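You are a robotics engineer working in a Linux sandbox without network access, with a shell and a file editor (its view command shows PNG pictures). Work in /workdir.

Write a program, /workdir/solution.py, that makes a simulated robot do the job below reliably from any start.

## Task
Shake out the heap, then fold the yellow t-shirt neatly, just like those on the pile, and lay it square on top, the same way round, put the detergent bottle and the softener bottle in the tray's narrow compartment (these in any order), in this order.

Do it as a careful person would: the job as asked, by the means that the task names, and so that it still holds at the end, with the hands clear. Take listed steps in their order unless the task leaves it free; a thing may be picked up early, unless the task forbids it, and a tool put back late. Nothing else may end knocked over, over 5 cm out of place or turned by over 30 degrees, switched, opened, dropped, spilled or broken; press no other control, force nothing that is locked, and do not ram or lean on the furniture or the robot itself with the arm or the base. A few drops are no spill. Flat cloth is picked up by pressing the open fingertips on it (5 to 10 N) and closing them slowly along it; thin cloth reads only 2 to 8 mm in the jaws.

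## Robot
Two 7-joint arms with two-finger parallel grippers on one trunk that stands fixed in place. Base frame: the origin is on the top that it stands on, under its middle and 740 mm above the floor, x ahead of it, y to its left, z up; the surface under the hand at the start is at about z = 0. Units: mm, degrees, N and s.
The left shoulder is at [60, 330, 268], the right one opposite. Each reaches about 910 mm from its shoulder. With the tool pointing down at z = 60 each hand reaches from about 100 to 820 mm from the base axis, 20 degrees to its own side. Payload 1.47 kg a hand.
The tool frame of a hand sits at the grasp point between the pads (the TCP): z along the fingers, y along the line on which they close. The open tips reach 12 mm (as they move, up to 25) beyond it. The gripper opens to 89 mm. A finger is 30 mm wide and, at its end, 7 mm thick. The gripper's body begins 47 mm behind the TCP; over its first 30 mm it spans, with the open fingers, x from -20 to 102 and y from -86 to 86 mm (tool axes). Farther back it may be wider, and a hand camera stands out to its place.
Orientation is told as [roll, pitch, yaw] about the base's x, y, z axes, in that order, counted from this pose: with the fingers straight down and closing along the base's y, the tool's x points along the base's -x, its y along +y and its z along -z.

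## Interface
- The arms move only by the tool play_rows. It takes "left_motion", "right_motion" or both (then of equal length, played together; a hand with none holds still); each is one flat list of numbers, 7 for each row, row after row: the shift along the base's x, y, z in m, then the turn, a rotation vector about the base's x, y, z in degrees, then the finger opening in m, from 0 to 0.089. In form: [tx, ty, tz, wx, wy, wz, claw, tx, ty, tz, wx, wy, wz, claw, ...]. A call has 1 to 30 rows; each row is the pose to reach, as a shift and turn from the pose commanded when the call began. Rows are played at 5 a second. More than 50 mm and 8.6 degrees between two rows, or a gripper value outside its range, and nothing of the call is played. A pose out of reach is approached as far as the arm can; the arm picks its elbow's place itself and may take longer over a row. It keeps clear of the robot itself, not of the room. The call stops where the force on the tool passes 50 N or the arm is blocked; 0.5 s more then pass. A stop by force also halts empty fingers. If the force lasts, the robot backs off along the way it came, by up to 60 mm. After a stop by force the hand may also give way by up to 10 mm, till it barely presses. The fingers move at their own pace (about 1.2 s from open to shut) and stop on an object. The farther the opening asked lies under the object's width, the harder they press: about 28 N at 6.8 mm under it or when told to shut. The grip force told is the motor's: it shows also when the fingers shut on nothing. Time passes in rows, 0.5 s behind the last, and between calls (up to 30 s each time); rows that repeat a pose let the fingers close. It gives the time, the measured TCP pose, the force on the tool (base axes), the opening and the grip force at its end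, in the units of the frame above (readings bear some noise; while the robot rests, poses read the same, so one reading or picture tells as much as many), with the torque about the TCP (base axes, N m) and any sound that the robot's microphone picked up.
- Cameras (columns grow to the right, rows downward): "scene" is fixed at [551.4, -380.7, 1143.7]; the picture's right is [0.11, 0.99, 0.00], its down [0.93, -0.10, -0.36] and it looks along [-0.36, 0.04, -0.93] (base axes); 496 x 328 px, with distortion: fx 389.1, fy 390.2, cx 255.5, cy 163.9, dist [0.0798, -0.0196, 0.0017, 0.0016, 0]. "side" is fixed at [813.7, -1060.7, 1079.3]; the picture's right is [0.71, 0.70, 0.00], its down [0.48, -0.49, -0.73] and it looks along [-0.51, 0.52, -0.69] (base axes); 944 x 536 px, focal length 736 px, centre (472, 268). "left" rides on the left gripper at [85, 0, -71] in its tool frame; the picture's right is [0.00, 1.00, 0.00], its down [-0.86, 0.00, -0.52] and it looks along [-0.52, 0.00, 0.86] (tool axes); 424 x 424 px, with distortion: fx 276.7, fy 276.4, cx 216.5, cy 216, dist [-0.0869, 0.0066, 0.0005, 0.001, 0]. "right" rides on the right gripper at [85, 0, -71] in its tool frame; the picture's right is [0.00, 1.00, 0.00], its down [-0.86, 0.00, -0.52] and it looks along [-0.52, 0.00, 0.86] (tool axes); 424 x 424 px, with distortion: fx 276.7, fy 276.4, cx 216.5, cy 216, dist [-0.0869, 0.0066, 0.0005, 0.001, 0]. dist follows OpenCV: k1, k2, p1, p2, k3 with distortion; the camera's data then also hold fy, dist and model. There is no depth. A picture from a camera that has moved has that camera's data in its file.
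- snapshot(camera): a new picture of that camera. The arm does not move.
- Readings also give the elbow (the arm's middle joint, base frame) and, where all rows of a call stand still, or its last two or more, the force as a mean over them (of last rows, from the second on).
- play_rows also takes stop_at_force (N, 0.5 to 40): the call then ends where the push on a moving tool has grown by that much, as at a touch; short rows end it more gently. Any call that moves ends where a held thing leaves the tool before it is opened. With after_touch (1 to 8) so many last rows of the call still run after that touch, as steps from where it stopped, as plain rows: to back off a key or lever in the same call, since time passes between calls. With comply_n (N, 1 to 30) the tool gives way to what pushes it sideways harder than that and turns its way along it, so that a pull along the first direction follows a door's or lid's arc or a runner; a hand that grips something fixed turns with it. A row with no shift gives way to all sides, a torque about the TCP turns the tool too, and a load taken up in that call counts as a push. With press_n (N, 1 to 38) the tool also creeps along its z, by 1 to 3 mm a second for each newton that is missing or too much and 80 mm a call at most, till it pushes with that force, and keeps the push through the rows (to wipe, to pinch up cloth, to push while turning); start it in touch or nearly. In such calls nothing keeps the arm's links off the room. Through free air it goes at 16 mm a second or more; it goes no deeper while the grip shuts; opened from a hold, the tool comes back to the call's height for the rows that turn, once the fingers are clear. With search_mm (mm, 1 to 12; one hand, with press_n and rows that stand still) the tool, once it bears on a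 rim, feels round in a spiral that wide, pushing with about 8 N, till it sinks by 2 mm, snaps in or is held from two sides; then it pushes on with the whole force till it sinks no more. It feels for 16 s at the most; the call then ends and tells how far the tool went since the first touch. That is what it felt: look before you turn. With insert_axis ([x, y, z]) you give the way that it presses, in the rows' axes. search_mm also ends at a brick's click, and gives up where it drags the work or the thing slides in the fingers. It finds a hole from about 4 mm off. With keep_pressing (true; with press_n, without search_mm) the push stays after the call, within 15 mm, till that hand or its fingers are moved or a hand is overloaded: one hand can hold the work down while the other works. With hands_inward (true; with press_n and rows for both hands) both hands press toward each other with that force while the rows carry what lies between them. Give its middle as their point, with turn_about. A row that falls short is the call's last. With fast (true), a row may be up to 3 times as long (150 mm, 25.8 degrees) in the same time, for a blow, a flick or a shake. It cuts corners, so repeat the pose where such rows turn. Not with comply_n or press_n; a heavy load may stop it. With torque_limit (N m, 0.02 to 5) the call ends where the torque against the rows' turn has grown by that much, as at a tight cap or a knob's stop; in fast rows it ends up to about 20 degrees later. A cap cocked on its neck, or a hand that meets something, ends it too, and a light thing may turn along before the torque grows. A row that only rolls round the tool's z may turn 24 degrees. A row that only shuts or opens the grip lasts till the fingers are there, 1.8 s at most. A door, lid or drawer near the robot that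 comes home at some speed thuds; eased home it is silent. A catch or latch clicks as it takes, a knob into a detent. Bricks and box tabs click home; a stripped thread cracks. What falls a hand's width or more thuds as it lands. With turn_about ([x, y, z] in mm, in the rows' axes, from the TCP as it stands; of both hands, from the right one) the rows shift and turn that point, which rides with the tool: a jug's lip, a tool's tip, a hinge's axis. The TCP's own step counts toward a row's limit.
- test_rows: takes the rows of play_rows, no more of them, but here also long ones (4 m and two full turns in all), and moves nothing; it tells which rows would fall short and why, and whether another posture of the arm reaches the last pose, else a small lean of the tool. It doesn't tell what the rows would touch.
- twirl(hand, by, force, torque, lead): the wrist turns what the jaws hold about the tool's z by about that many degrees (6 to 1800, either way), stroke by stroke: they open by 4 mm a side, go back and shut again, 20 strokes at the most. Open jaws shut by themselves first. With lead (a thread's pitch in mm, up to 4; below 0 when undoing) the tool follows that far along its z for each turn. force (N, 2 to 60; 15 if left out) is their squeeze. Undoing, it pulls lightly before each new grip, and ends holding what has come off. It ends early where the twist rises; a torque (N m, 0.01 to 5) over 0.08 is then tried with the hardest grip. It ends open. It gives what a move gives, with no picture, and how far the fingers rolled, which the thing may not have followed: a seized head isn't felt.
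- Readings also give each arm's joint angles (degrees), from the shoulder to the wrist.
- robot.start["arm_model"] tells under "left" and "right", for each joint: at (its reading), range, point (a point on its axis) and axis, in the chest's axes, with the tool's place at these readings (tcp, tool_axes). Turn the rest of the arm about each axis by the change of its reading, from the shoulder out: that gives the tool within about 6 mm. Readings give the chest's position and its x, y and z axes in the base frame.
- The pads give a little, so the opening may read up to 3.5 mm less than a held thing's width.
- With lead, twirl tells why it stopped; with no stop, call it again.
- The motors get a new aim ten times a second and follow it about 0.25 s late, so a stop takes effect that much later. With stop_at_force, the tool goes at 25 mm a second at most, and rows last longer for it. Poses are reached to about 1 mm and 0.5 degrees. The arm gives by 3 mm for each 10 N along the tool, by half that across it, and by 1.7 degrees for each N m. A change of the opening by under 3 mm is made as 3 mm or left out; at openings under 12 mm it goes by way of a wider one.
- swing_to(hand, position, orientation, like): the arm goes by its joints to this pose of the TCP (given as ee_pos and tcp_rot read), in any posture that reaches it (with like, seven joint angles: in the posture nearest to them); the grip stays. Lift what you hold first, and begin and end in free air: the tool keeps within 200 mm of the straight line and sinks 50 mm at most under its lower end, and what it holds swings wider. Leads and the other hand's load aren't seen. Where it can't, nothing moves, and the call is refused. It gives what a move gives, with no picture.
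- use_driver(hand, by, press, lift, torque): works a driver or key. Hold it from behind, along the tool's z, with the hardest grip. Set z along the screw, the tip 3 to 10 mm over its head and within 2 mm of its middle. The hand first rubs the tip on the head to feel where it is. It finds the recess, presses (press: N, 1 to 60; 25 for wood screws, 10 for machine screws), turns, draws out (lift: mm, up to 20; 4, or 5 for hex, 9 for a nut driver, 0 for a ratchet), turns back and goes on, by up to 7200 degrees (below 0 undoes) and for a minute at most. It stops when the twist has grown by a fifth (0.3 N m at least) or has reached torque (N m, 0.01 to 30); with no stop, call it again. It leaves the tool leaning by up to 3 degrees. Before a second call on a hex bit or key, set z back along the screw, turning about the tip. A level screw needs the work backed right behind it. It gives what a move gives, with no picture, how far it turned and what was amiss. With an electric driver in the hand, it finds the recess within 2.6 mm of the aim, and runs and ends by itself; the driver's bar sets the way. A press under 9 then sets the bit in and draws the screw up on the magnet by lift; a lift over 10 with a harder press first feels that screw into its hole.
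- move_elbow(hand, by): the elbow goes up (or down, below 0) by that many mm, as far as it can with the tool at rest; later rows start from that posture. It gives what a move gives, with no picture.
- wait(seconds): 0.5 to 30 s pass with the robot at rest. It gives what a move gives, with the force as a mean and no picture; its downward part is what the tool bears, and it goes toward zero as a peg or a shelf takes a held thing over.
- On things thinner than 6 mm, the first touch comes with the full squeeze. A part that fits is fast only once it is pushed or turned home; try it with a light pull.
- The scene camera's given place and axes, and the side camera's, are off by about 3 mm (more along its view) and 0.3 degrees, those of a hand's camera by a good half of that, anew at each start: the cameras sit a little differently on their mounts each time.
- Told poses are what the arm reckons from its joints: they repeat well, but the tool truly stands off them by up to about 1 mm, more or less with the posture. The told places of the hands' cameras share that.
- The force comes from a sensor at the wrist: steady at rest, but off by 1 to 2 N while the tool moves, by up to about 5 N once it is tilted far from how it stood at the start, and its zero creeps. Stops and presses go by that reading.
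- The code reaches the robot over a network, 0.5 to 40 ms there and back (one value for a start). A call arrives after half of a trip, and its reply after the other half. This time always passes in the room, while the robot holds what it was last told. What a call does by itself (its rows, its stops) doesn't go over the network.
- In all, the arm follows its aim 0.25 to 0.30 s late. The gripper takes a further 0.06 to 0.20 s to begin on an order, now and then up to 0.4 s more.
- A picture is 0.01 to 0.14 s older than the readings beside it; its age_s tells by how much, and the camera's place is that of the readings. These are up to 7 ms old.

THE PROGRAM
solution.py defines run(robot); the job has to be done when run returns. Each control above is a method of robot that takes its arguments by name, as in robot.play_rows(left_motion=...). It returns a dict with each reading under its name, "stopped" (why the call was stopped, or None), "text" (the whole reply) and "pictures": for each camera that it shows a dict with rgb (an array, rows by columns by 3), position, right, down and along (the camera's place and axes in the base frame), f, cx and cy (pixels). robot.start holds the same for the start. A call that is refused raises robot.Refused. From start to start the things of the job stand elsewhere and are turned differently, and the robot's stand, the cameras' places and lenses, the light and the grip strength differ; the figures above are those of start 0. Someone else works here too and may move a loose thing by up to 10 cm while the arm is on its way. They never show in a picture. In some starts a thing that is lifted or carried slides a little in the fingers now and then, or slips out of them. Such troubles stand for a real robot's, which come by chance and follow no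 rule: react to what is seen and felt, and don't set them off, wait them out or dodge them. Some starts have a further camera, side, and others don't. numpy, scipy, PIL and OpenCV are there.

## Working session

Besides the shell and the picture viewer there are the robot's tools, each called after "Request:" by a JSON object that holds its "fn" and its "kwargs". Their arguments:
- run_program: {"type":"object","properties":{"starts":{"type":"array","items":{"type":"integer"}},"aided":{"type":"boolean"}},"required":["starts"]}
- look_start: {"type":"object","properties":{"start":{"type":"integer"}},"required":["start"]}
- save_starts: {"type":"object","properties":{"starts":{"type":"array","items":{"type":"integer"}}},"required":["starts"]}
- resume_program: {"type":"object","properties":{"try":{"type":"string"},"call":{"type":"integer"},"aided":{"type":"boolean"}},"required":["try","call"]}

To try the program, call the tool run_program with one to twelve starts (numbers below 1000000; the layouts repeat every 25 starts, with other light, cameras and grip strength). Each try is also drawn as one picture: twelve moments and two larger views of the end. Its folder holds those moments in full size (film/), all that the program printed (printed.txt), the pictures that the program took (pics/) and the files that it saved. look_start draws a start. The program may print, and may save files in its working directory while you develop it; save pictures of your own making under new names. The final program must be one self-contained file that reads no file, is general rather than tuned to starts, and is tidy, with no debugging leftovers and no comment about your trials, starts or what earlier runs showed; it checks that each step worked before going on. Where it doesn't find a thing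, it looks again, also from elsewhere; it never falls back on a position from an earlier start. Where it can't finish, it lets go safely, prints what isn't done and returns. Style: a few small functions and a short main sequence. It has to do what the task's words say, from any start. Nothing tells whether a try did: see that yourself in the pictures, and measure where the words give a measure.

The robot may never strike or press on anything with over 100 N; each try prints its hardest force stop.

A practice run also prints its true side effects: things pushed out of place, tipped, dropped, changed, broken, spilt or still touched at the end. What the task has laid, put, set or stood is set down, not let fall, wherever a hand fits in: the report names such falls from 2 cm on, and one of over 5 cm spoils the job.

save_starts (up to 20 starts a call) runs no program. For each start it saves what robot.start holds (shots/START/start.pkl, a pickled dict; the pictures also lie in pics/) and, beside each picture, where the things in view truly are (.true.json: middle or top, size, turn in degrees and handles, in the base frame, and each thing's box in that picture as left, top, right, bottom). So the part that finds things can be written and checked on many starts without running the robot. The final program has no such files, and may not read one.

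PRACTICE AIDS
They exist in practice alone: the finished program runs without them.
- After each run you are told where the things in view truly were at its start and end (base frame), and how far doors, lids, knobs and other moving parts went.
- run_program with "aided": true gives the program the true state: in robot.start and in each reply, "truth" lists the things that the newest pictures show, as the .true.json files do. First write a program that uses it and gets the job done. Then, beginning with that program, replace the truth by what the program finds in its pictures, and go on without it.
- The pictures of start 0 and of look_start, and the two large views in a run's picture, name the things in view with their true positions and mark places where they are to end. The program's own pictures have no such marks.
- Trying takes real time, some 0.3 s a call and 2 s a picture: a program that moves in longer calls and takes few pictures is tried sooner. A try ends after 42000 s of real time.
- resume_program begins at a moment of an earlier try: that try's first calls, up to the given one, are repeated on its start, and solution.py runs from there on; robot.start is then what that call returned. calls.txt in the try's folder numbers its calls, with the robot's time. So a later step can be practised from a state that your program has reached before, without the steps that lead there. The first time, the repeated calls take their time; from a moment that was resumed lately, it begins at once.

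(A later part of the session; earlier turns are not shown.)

View /workdir/dev/v.png

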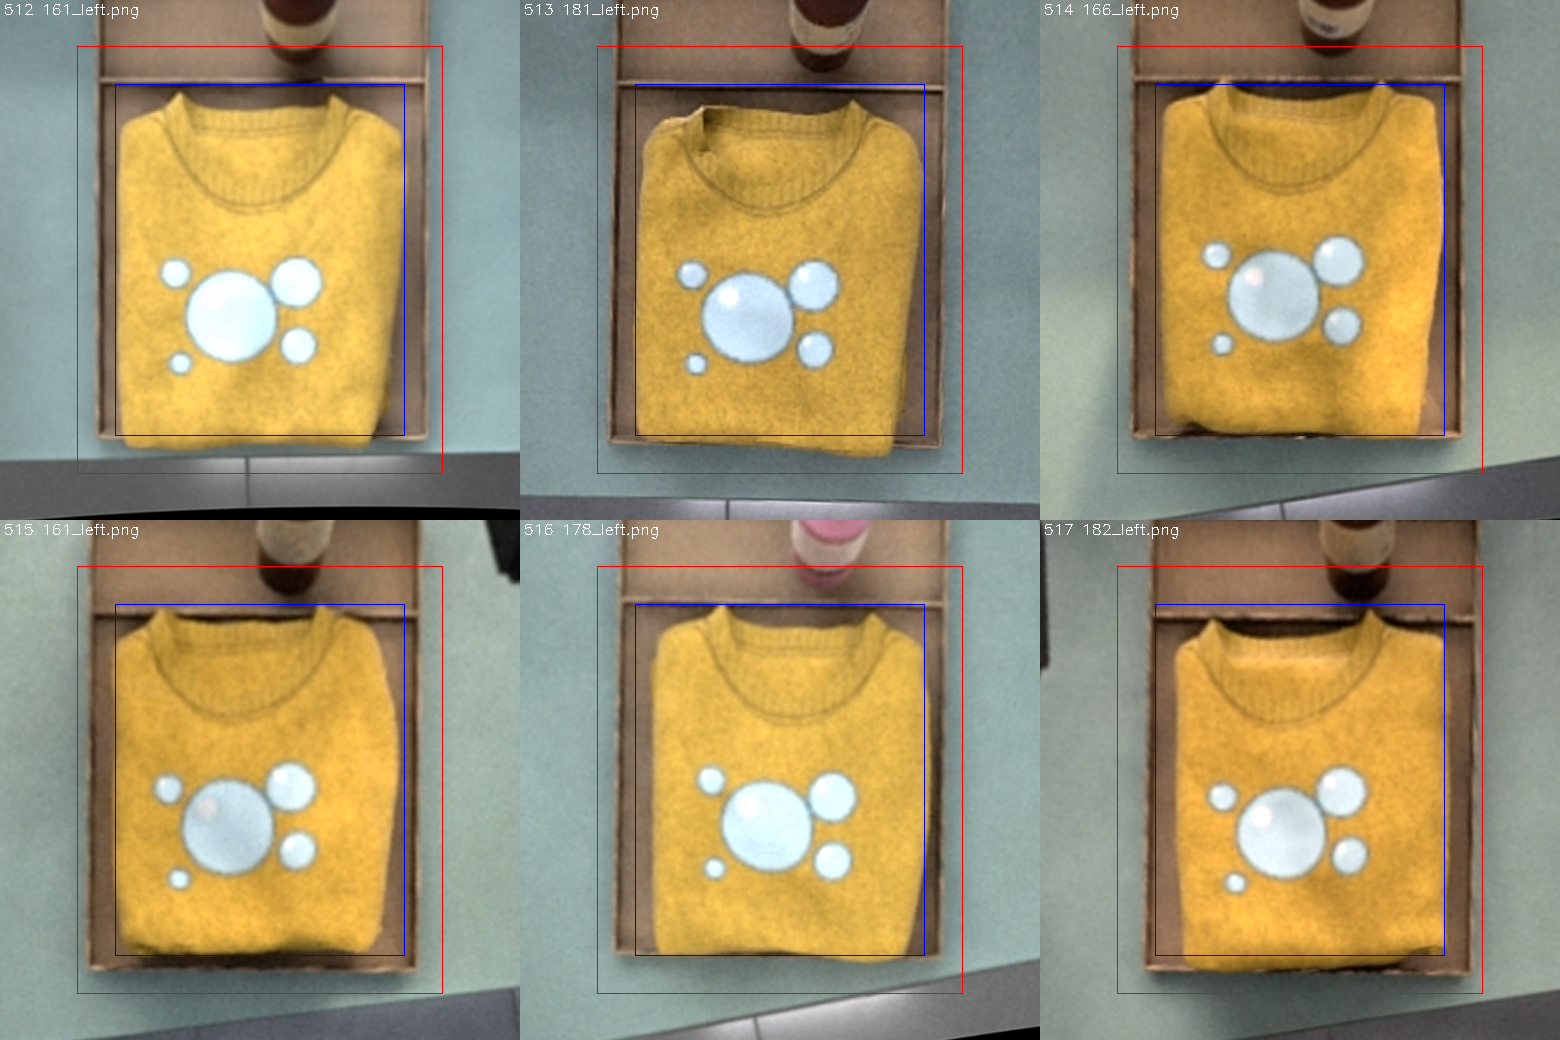

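```bash
cd /workdir; cmp solution.py dev/rel_035.py && echo same; wc solution.py; python3 dev/endv2.py 035 518,519,520,521,522,523 3 520
```

```text
same
  879  5325 40709 solution.py
518 182_left.png along 7 15  across 5 12
519 163_left.png along -6 -1  across 2 8
520 164_left.png along -6 -0  across 2 9
521 166_left.png along 2 -0  across 1 3
522 162_left.png along -6 6  across 4 -3
523 165_left.png along -2 6  across 4 8
```

View /workdir/dev/v.png

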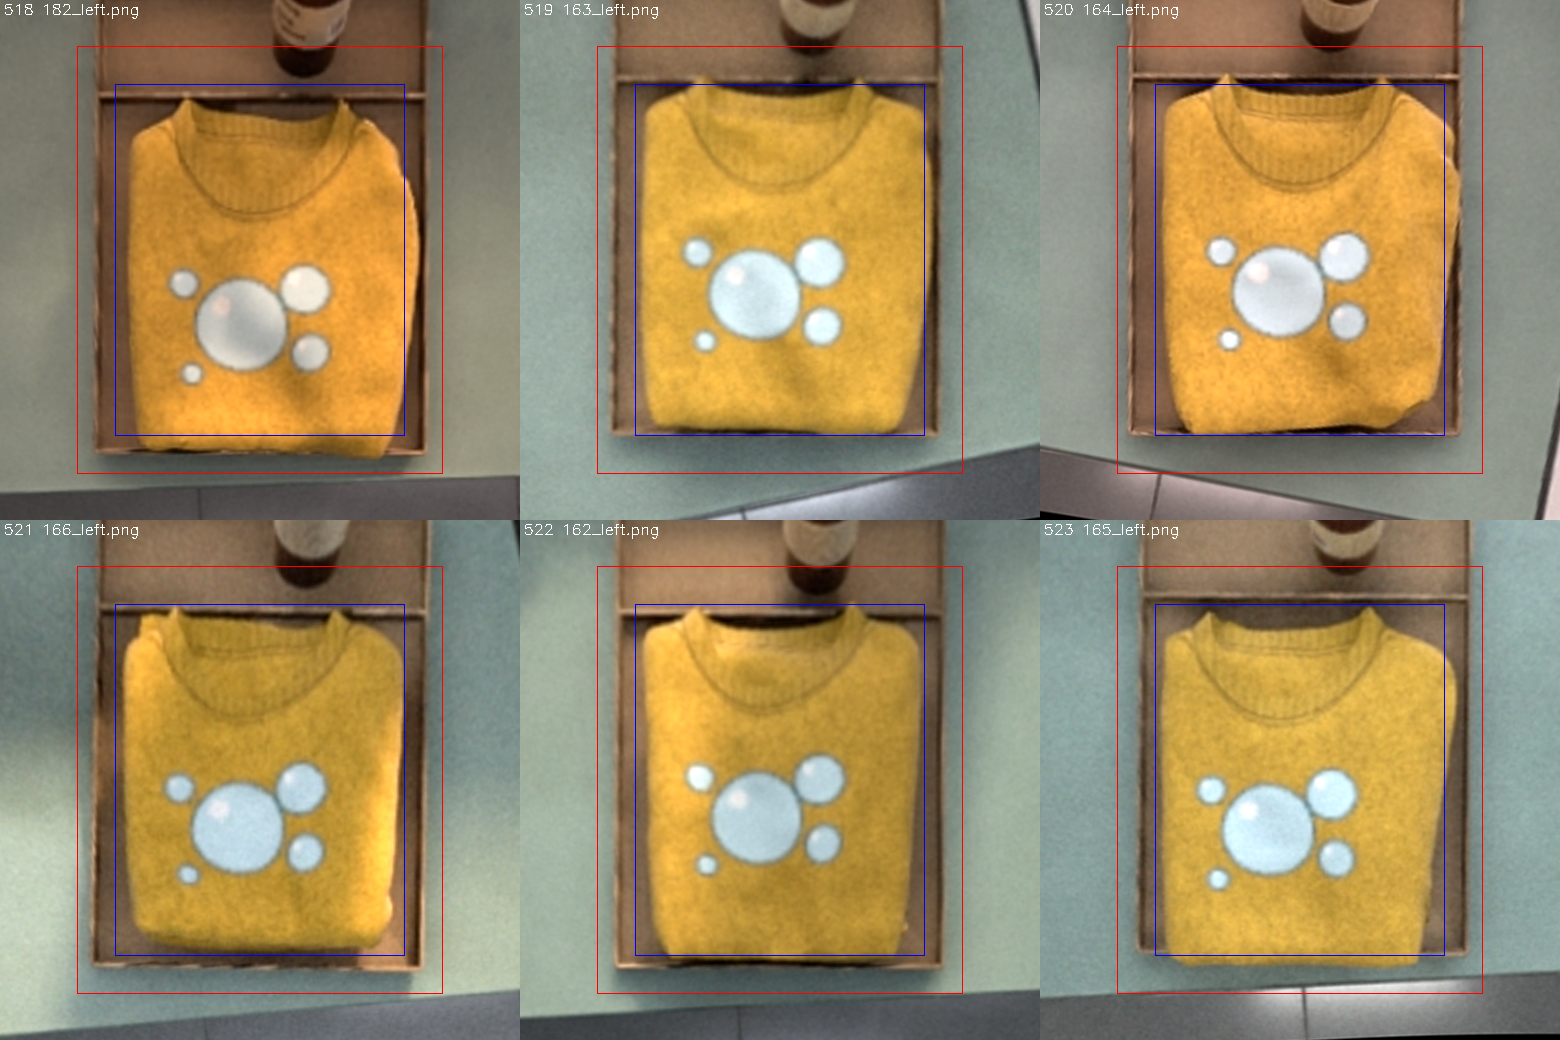

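Request:
{"fn": "run_program", "kwargs": {"starts": [524,525,526,527,528,529,530,531,532,533,534,535], "aided": false}}

```text
start 524: the program ran to its end; ended at 334 s after 171 calls; force stops 0; side effects: none; picture: runs/036_start524/film.png
truly, at the start (base frame, mm): yellow t-shirt middle [145.0, -657.0, 32.0], its own corners (two of the hem, then the upper outer ends) [[222.0, -677.0, 1.0], [151.0, -662.0, 1.0], [128.0, -548.0, 1.0], [175.0, -747.0, 1.0]], the middle of its top edge [72.0, -610.0, 5.0], 20% lying open; detergent bottle middle [480.0, -645.0, 64.0], turned 96.0 degrees; tray's narrow compartment top [313.0, 144.0, 4.0], turned 92.0 degrees; softener bottle middle [387.0, -657.0, 64.0], turned 100.0 degrees; door lever middle [-222.0, -1011.0, 281.0], turned to -0.0 degrees (shut 0.0, open 40.0); folded yellow t-shirt middle [485.0, 150.0, 35.0], turned 92.0 degrees; folded yellow t-shirt middle [476.0, 148.0, 14.0], turned 91.0 degrees; brown offer tray middle [442.0, 147.0, 8.0], turned 92.0 degrees
truly, at the end (base frame, mm): yellow t-shirt middle [501.0, 152.0, 57.0], its own corners (two of the hem, then the upper outer ends) [[404.0, 155.0, 47.0], [398.0, 166.0, 47.0], [490.0, 137.0, 61.0], [468.0, 215.0, 46.0]], the middle of its top edge [396.0, 142.0, 58.0], 26% lying open; detergent bottle middle [315.0, 176.0, 68.0], turned 176.0 degrees; tray's narrow compartment top [313.0, 143.0, 4.0], turned 92.0 degrees; softener bottle middle [317.0, 83.0, 68.0], turned -42.0 degrees; folded yellow t-shirt middle [485.0, 150.0, 35.0], turned 92.0 degrees; folded yellow t-shirt middle [476.0, 148.0, 14.0], turned 91.0 degrees; brown offer tray middle [442.0, 147.0, 8.0], turned 92.0 degrees
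truly, parts that move: door lever turns from 0 (shut) to 40 (open) degrees: -0 at the start, -0 to -0 on the way, -0 at the end
Going for a bottle again: stopped in row 5 (right hand): the held thing left the tool; the commanded pose is now the measured one

start 525: the program ran to its end; ended at 277 s after 154 calls; force stops 0; side effects: none; picture: runs/036_start525/film.png
truly, at the start (base frame, mm): yellow t-shirt middle [-52.0, -624.0, 32.0], its own corners (two of the hem, then the upper outer ends) [[24.0, -647.0, 1.0], [-47.0, -629.0, 1.0], [-64.0, -514.0, 1.0], [-27.0, -715.0, 1.0]], the middle of its top edge [-123.0, -573.0, 5.0], 21% lying open; detergent bottle middle [376.0, -640.0, 64.0], turned 95.0 degrees; tray's narrow compartment top [198.0, 102.0, 4.0], turned 100.0 degrees; softener bottle middle [279.0, -656.0, 64.0], turned 106.0 degrees; folded yellow t-shirt middle [367.0, 134.0, 35.0], turned 101.0 degrees; folded yellow t-shirt middle [359.0, 127.0, 14.0], turned 100.0 degrees; brown offer tray middle [325.0, 125.0, 8.0], turned 100.0 degrees
truly, at the end (base frame, mm): yellow t-shirt middle [385.0, 135.0, 58.0], its own corners (two of the hem, then the upper outer ends) [[294.0, 99.0, 47.0], [324.0, 136.0, 59.0], [367.0, 134.0, 51.0], [352.0, 193.0, 47.0]], the middle of its top edge [276.0, 106.0, 53.0], 27% lying open; detergent bottle middle [197.0, 127.0, 68.0], turned 179.0 degrees; tray's narrow compartment top [199.0, 102.0, 4.0], turned 100.0 degrees; softener bottle middle [213.0, 34.0, 68.0], turned -63.0 degrees; folded yellow t-shirt middle [367.0, 134.0, 35.0], turned 101.0 degrees; folded yellow t-shirt middle [359.0, 127.0, 14.0], turned 100.0 degrees; brown offer tray middle [325.0, 125.0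, 8.0], turned 100.0 degrees
truly, parts that move: door lever turns from 0 (shut) to 40 (open) degrees: -0 at the start, -0 to -0 on the way, -0 at the end
Going for a bottle again: stopped in row 1 (right hand): the held thing left the tool; the commanded pose is now the measured one

start 526: the program ran to its end; ended at 321 s after 172 calls; force stops 0; side effects: none; picture: runs/036_start526/film.png
truly, at the start (base frame, mm): yellow t-shirt middle [-13.0, -678.0, 32.0], its own corners (two of the hem, then the upper outer ends) [[65.0, -661.0, 1.0], [-5.0, -680.0, 1.0], [-77.0, -588.0, 1.0], [54.0, -745.0, 1.0]], the middle of its top edge [-99.0, -668.0, 5.0], 20% lying open; detergent bottle middle [380.0, -658.0, 64.0], turned 109.0 degrees; tray's narrow compartment top [204.0, 181.0, 4.0], turned 84.0 degrees; softener bottle middle [265.0, -627.0, 64.0], turned 61.0 degrees; folded yellow t-shirt middle [375.0, 166.0, 35.0], turned 85.0 degrees; folded yellow t-shirt middle [369.0, 170.0, 14.0], turned 84.0 degrees; brown offer tray middle [332.0, 169.0, 8.0], turned 84.0 degrees
truly, at the end (base frame, mm): yellow t-shirt middle [385.0, 166.0, 57.0], its own corners (two of the hem, then the upper outer ends) [[287.0, 169.0, 47.0], [300.0, 181.0, 49.0], [360.0, 145.0, 56.0], [370.0, 234.0, 47.0]], the middle of its top edge [273.0, 167.0, 50.0], 27% lying open; detergent bottle middle [206.0, 210.0, 68.0], turned -149.0 degrees; tray's narrow compartment top [204.0, 181.0, 4.0], turned 84.0 degrees; softener bottle middle [197.0, 116.0, 68.0], turned 57.0 degrees; folded yellow t-shirt middle [376.0, 166.0, 35.0], turned 85.0 degrees; folded yellow t-shirt middle [369.0, 170.0, 14.0], turned 84.0 degrees; brown offer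 tray middle [332.0, 169.0, 8.0], turned 84.0 degrees
truly, parts that move: door lever turns from 0 (shut) to 40 (open) degrees: -0 at the start, -0 to -0 on the way, -0 at the end
Going for a bottle again: stopped in row 28 (right hand): the held thing left the tool; the commanded pose is now the measured one
Going for a bottle again: stopped in row 28 (right hand): the held thing left the tool; the commanded pose is now the measured one

start 527: the program ran to its end; ended at 275 s after 141 calls; force stops 0; side effects: none; picture: runs/036_start527/film.png
truly, at the start (base frame, mm): yellow t-shirt middle [-25.0, -558.0, 32.0], its own corners (two of the hem, then the upper outer ends) [[54.0, -569.0, 1.0], [-19.0, -562.0, 1.0], [-54.0, -451.0, 1.0], [14.0, -644.0, 1.0]], the middle of its top edge [-103.0, -518.0, 5.0], 21% lying open; detergent bottle middle [439.0, -654.0, 64.0], turned 101.0 degrees; tray's narrow compartment top [215.0, 173.0, 4.0], turned 90.0 degrees; softener bottle middle [309.0, -655.0, 64.0], turned 109.0 degrees; folded yellow t-shirt middle [387.0, 174.0, 35.0], turned 90.0 degrees; folded yellow t-shirt middle [380.0, 173.0, 14.0], turned 89.0 degrees; brown offer tray middle [344.0, 173.0, 8.0], turned 90.0 degrees
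truly, at the end (base frame, mm): yellow t-shirt middle [398.0, 176.0, 57.0], its own corners (two of the hem, then the upper outer ends) [[288.0, 153.0, 47.0], [302.0, 178.0, 47.0], [389.0, 158.0, 61.0], [379.0, 236.0, 47.0]], the middle of its top edge [289.0, 170.0, 59.0], 28% lying open; detergent bottle middle [212.0, 202.0, 68.0], turned -170.0 degrees; tray's narrow compartment top [216.0, 173.0, 4.0], turned 90.0 degrees; softener bottle middle [210.0, 109.0, 68.0], turned -71.0 degrees; folded yellow t-shirt middle [388.0, 174.0, 35.0], turned 90.0 degrees; folded yellow t-shirt middle [381.0, 173.0, 14.0], turned 89.0 degrees; brown offer tray middle [344.0, 172.0, 8.0], turned 90.0 degrees

start 528: the program ran to its end; ended at 265 s after 140 calls; force stops 0; side effects: none; picture: runs/036_start528/film.png
truly, at the start (base frame, mm): yellow t-shirt middle [37.0, -564.0, 32.0], its own corners (two of the hem, then the upper outer ends) [[116.0, -567.0, 1.0], [43.0, -568.0, 1.0], [-2.0, -461.0, 1.0], [84.0, -646.0, 1.0]], the middle of its top edge [-44.0, -533.0, 5.0], 21% lying open; detergent bottle middle [531.0, -630.0, 64.0], turned 75.0 degrees; tray's narrow compartment top [300.0, 149.0, 4.0], turned 95.0 degrees; softener bottle middle [439.0, -651.0, 64.0], turned 98.0 degrees; folded yellow t-shirt middle [471.0, 166.0, 35.0], turned 96.0 degrees; brown offer tray middle [428.0, 161.0, 8.0], turned 95.0 degrees; folded yellow t-shirt middle [462.0, 161.0, 14.0], turned 95.0 degrees
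truly, at the end (base frame, mm): yellow t-shirt middle [481.0, 171.0, 57.0], its own corners (two of the hem, then the upper outer ends) [[393.0, 145.0, 47.0], [404.0, 178.0, 47.0], [460.0, 155.0, 50.0], [442.0, 225.0, 47.0]], the middle of its top edge [363.0, 161.0, 47.0], 28% lying open; detergent bottle middle [297.0, 179.0, 68.0], turned 157.0 degrees; tray's narrow compartment top [301.0, 149.0, 4.0], turned 95.0 degrees; softener bottle middle [305.0, 85.0, 68.0], turned -76.0 degrees; folded yellow t-shirt middle [472.0, 166.0, 35.0], turned 96.0 degrees; folded yellow t-shirt middle [463.0, 161.0, 14.0], turned 95.0 degrees; brown offer tray middle [429.0, 161.0, 8.0], turned 95.0 degrees

start 529: the program ran to its end; ended at 274 s after 143 calls; force stops 0; side effects: none; picture: runs/036_start529/film.png
truly, at the start (base frame, mm): yellow t-shirt middle [72.0, -638.0, 32.0], its own corners (two of the hem, then the upper outer ends) [[151.0, -631.0, 1.0], [79.0, -642.0, 1.0], [19.0, -542.0, 1.0], [130.0, -713.0, 1.0]], the middle of its top edge [-12.0, -619.0, 5.0], 21% lying open; detergent bottle middle [539.0, -629.0, 64.0], turned 75.0 degrees; tray's narrow compartment top [296.0, 155.0, 4.0], turned 92.0 degrees; softener bottle middle [355.0, -641.0, 64.0], turned 111.0 degrees; folded yellow t-shirt middle [468.0, 162.0, 35.0], turned 92.0 degrees; folded yellow t-shirt middle [459.0, 159.0, 14.0], turned 91.0 degrees; brown offer tray middle [425.0, 159.0, 8.0], turned 92.0 degrees; door lever middle [-222.0, -1011.0, 281.0], turned to -0.0 degrees (shut 0.0, open 40.0)
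truly, at the end (base frame, mm): yellow t-shirt middle [477.0, 158.0, 58.0], its own corners (two of the hem, then the upper outer ends) [[395.0, 135.0, 49.0], [416.0, 150.0, 54.0], [453.0, 119.0, 55.0], [435.0, 217.0, 47.0]], the middle of its top edge [361.0, 156.0, 47.0], 28% lying open; detergent bottle middle [293.0, 183.0, 68.0], turned -103.0 degrees; tray's narrow compartment top [296.0, 155.0, 4.0], turned 92.0 degrees; softener bottle middle [294.0, 92.0, 68.0], turned -67.0 degrees; folded yellow t-shirt middle [468.0, 162.0, 35.0], turned 92.0 degrees; folded yellow t-shirt middle [459.0, 159.0, 14.0], turned 91.0 degrees; brown offer tray middle [425.0, 159.0, 8.0], turned 92.0 degrees
truly, parts that move: door lever turns from 0 (shut) to 40 (open) degrees: -0 at the start, -0 to -0 on the way, -0 at the end

start 530: the program ran to its end; ended at 282 s after 153 calls; force stops 0; side effects: none; picture: runs/036_start530/film.png
truly, at the start (base frame, mm): yellow t-shirt middle [66.0, -649.0, 32.0], its own corners (two of the hem, then the upper outer ends) [[144.0, -635.0, 1.0], [73.0, -651.0, 1.0], [5.0, -557.0, 1.0], [130.0, -718.0, 1.0]], the middle of its top edge [-20.0, -636.0, 5.0], 20% lying open; detergent bottle middle [513.0, -639.0, 64.0], turned 114.0 degrees; tray's narrow compartment top [293.0, 143.0, 4.0], turned 90.0 degrees; softener bottle middle [374.0, -628.0, 64.0], turned 98.0 degrees; folded yellow t-shirt middle [465.0, 146.0, 35.0], turned 91.0 degrees; folded yellow t-shirt middle [458.0, 145.0, 14.0], turned 90.0 degrees; brown offer tray middle [422.0, 144.0, 8.0], turned 90.0 degrees
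truly, at the end (base frame, mm): yellow t-shirt middle [476.0, 145.0, 58.0], its own corners (two of the hem, then the upper outer ends) [[397.0, 139.0, 47.0], [384.0, 144.0, 47.0], [462.0, 121.0, 60.0], [441.0, 203.0, 47.0]], the middle of its top edge [362.0, 149.0, 47.0], 27% lying open; detergent bottle middle [293.0, 170.0, 68.0], turned 5.0 degrees; tray's narrow compartment top [294.0, 143.0, 4.0], turned 90.0 degrees; softener bottle middle [294.0, 80.0, 68.0], turned -82.0 degrees; folded yellow t-shirt middle [466.0, 146.0, 35.0], turned 91.0 degrees; folded yellow t-shirt middle [458.0, 145.0, 14.0], turned 90.0 degrees; brown offer tray middle [422.0, 144.0, 8.0], turned 90.0 degrees
truly, parts that move: door lever turns from 0 (shut) to 40 (open) degrees: -0 at the start, -0 to -0 on the way, -0 at the end
Going for a bottle again: stopped in row 28 (right hand): the held thing left the tool; the commanded pose is now the measured one

start 531: the program ran to its end; ended at 263 s after 141 calls; force stops 0; side effects: none; picture: runs/036_start531/film.png
truly, at the start (base frame, mm): yellow t-shirt middle [44.0, -648.0, 32.0], its own corners (two of the hem, then the upper outer ends) [[123.0, -647.0, 1.0], [50.0, -652.0, 1.0], [-2.0, -548.0, 1.0], [96.0, -727.0, 1.0]], the middle of its top edge [-39.0, -622.0, 5.0], 21% lying open; detergent bottle middle [423.0, -660.0, 64.0], turned 79.0 degrees; tray's narrow compartment top [198.0, 204.0, 4.0], turned 78.0 degrees; softener bottle middle [287.0, -651.0, 64.0], turned 97.0 degrees; folded yellow t-shirt middle [366.0, 168.0, 35.0], turned 78.0 degrees; folded yellow t-shirt middle [360.0, 174.0, 14.0], turned 77.0 degrees; brown offer tray middle [324.0, 176.0, 8.0],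 turned 78.0 degrees
truly, at the end (base frame, mm): yellow t-shirt middle [373.0, 169.0, 58.0], its own corners (two of the hem, then the upper outer ends) [[275.0, 176.0, 47.0], [283.0, 186.0, 47.0], [365.0, 160.0, 59.0], [371.0, 219.0, 48.0]], the middle of its top edge [264.0, 191.0, 56.0], 27% lying open; detergent bottle middle [201.0, 226.0, 68.0], turned -112.0 degrees; tray's narrow compartment top [198.0, 204.0, 4.0], turned 78.0 degrees; softener bottle middle [181.0, 138.0, 68.0], turned -94.0 degrees; folded yellow t-shirt middle [367.0, 168.0, 35.0], turned 78.0 degrees; folded yellow t-shirt middle [361.0, 174.0, 14.0], turned 77.0 degrees; brown offer tray middle [324.0, 176.0, 8.0], turned 78.0 degrees

start 532: the program ran to its end; ended at 299 s after 161 calls; force stops 0; side effects: none; picture: runs/036_start532/film.png
truly, at the start (base frame, mm): yellow t-shirt middle [90.0, -563.0, 32.0], its own corners (two of the hem, then the upper outer ends) [[165.0, -591.0, 1.0], [95.0, -569.0, 1.0], [85.0, -453.0, 1.0], [110.0, -656.0, 1.0]], the middle of its top edge [23.0, -509.0, 5.0], 21% lying open; detergent bottle middle [557.0, -633.0, 64.0], turned 75.0 degrees; tray's narrow compartment top [303.0, 153.0, 4.0], turned 84.0 degrees; softener bottle middle [368.0, -634.0, 64.0], turned 87.0 degrees; folded yellow t-shirt middle [474.0, 137.0, 35.0], turned 84.0 degrees; folded yellow t-shirt middle [468.0, 141.0, 14.0], turned 83.0 degrees; brown offer tray middle [431.0, 140.0, 8.0], turned 84.0 degrees; door lever middle [-222.0, -1011.0, 281.0], turned to -0.0 degrees (shut 0.0, open 40.0)
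truly, at the end (base frame, mm): yellow t-shirt middle [485.0, 141.0, 58.0], its own corners (two of the hem, then the upper outer ends) [[400.0, 153.0, 47.0], [385.0, 154.0, 47.0], [471.0, 139.0, 64.0], [461.0, 206.0, 47.0]], the middle of its top edge [373.0, 147.0, 59.0], 26% lying open; detergent bottle middle [304.0, 185.0, 68.0], turned -110.0 degrees; tray's narrow compartment top [304.0, 153.0, 4.0], turned 84.0 degrees; softener bottle middle [293.0, 94.0, 68.0], turned -100.0 degrees; folded yellow t-shirt middle [475.0, 137.0, 35.0], turned 84.0 degrees; folded yellow t-shirt middle [468.0, 141.0, 14.0], turned 83.0 degrees; brown offer tray middle [431.0, 140.0, 8.0], turned 84.0 degrees
truly, parts that move: door lever turns from 0 (shut) to 40 (open) degrees: -0 at the start, -0 to -0 on the way, -0 at the end

start 533: the program ran to its end; ended at 267 s after 140 calls; force stops 0; side effects: none; picture: runs/036_start533/film.png
truly, at the start (base frame, mm): yellow t-shirt middle [52.0, -559.0, 32.0], its own corners (two of the hem, then the upper outer ends) [[130.0, -575.0, 1.0], [57.0, -564.0, 1.0], [29.0, -451.0, 1.0], [85.0, -648.0, 1.0]], the middle of its top edge [-24.0, -516.0, 5.0], 21% lying open; detergent bottle middle [506.0, -631.0, 64.0], turned 84.0 degrees; tray's narrow compartment top [310.0, 144.0, 4.0], turned 86.0 degrees; softener bottle middle [387.0, -647.0, 64.0], turned 79.0 degrees; folded yellow t-shirt middle [482.0, 133.0, 35.0], turned 86.0 degrees; brown offer tray middle [438.0, 135.0, 8.0], turned 86.0 degrees; folded yellow t-shirt middle [475.0, 136.0, 14.0], turned 85.0 degrees
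truly, at the end (base frame, mm): yellow t-shirt middle [491.0, 137.0, 57.0], its own corners (two of the hem, then the upper outer ends) [[384.0, 123.0, 47.0], [404.0, 141.0, 47.0], [479.0, 130.0, 57.0], [460.0, 197.0, 46.0]], the middle of its top edge [381.0, 143.0, 57.0], 26% lying open; detergent bottle middle [312.0, 175.0, 68.0], turned 164.0 degrees; tray's narrow compartment top [310.0, 144.0, 4.0], turned 86.0 degrees; softener bottle middle [304.0, 82.0, 68.0], turned -105.0 degrees; folded yellow t-shirt middle [482.0, 133.0, 35.0], turned 86.0 degrees; folded yellow t-shirt middle [475.0, 136.0, 14.0], turned 85.0 degrees; brown offer tray middle [439.0, 134.0, 8.0], turned 86.0 degrees

start 534: the program ran to its end; ended at 243 s after 140 calls; force stops 0; side effects: none; picture: runs/036_start534/film.png
truly, at the start (base frame, mm): yellow t-shirt middle [-62.0, -656.0, 32.0], its own corners (two of the hem, then the upper outer ends) [[16.0, -641.0, 1.0], [-55.0, -658.0, 1.0], [-123.0, -564.0, 1.0], [2.0, -725.0, 1.0]], the middle of its top edge [-148.0, -644.0, 5.0], 21% lying open; detergent bottle middle [394.0, -654.0, 64.0], turned 69.0 degrees; tray's narrow compartment top [211.0, 164.0, 4.0], turned 87.0 degrees; softener bottle middle [287.0, -659.0, 64.0], turned 89.0 degrees; folded yellow t-shirt middle [382.0, 155.0, 35.0], turned 87.0 degrees; folded yellow t-shirt middle [375.0, 157.0, 14.0], turned 86.0 degrees; brown offer tray middle [339.0, 156.0, 8.0], turned 87.0 degrees
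truly, at the end (base frame, mm): yellow t-shirt middle [391.0, 162.0, 57.0], its own corners (two of the hem, then the upper outer ends) [[275.0, 149.0, 47.0], [297.0, 172.0, 47.0], [380.0, 151.0, 59.0], [377.0, 224.0, 47.0]], the middle of its top edge [286.0, 164.0, 62.0], 27% lying open; detergent bottle middle [210.0, 200.0, 68.0], turned 158.0 degrees; tray's narrow compartment top [211.0, 164.0, 4.0], turned 87.0 degrees; softener bottle middle [205.0, 111.0, 68.0], turned -93.0 degrees; folded yellow t-shirt middle [383.0, 155.0, 35.0], turned 87.0 degrees; folded yellow t-shirt middle [376.0, 157.0, 14.0], turned 86.0 degrees; brown offer tray middle [339.0, 156.0, 8.0], turned 87.0 degrees
truly, parts that move: door lever turns from 0 (shut) to 40 (open) degrees: -0 at the start, -0 to -0 on the way, -0 at the end

start 535: the program ran to its end; ended at 252 s after 140 calls; force stops 0; side effects: none; picture: runs/036_start535/film.png
truly, at the start (base frame, mm): yellow t-shirt middle [-60.0, -575.0, 32.0], its own corners (two of the hem, then the upper outer ends) [[18.0, -563.0, 1.0], [-53.0, -577.0, 1.0], [-119.0, -481.0, 1.0], [2.0, -646.0, 1.0]], the middle of its top edge [-146.0, -560.0, 5.0], 21% lying open; detergent bottle middle [413.0, -630.0, 64.0], turned 62.0 degrees; tray's narrow compartment top [196.0, 191.0, 4.0], turned 83.0 degrees; softener bottle middle [294.0, -642.0, 64.0], turned 102.0 degrees; folded yellow t-shirt middle [367.0, 171.0, 35.0], turned 83.0 degrees; folded yellow t-shirt middle [361.0, 176.0, 14.0], turned 82.0 degrees; brown offer tray middle [324.0, 174.0, 8.0], turned 83.0 degrees
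truly, at the end (base frame, mm): yellow t-shirt middle [375.0, 173.0, 58.0], its own corners (two of the hem, then the upper outer ends) [[272.0, 163.0, 47.0], [289.0, 190.0, 49.0], [361.0, 178.0, 56.0], [360.0, 234.0, 48.0]], the middle of its top edge [264.0, 185.0, 53.0], 27% lying open; detergent bottle middle [203.0, 218.0, 68.0], turned 140.0 degrees; tray's narrow compartment top [197.0, 191.0, 4.0], turned 83.0 degrees; softener bottle middle [192.0, 126.0, 68.0], turned -85.0 degrees; folded yellow t-shirt middle [368.0, 171.0, 35.0], turned 83.0 degrees; folded yellow t-shirt middle [361.0, 176.0, 14.0], turned 82.0 degrees; brown offer tray middle [324.0, 174.0, 8.0], turned 83.0 degrees
```

```bash
cd /workdir; python3 dev/endv2.py 036 524,525,526,527,528,529 3 520; cp dev/v.png dev/v036a.png; python3 dev/endv2.py 036 530,531,532,533,534,535 3 520; cp dev/v.png dev/v036b.png; for s in 524 525 526 527 528 529 530 531 532 533 534 535; do echo "== $s"; cat runs/036_start$s/printed.txt; done
```

```text
524 196_left.png along 12 8  across 0 -4
525 178_left.png along 5 12  across -11 -10
526 199_left.png along 1 6  across 2 3
527 162_left.png along 0 6  across -3 8
528 162_left.png along -1 9  across 4 4
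529 165_left.png along -6 1  across -1 -1
530 175_left.png along 1 4  across 0 -0
531 162_left.png along -3 3  across 4 -1
532 186_left.png along -3 1  across 8 -0
533 161_left.png along -3 2  across 6 13
534 160_left.png along 1 4  across 10 15
535 161_left.png along 1 2  across 0 -0
== 524
Going for a bottle again: stopped in row 5 (right hand): the held thing left the tool; the commanded pose is now the measured one
== 525
Going for a bottle again: stopped in row 1 (right hand): the held thing left the tool; the commanded pose is now the measured one
== 526
Going for a bottle again: stopped in row 28 (right hand): the held thing left the tool; the commanded pose is now the measured one
Going for a bottle again: stopped in row 28 (right hand): the held thing left the tool; the commanded pose is now the measured one
== 527
== 528
== 529
== 530
Going for a bottle again: stopped in row 28 (right hand): the held thing left the tool; the commanded pose is now the measured one
== 531
== 532
== 533
== 534
== 535
```

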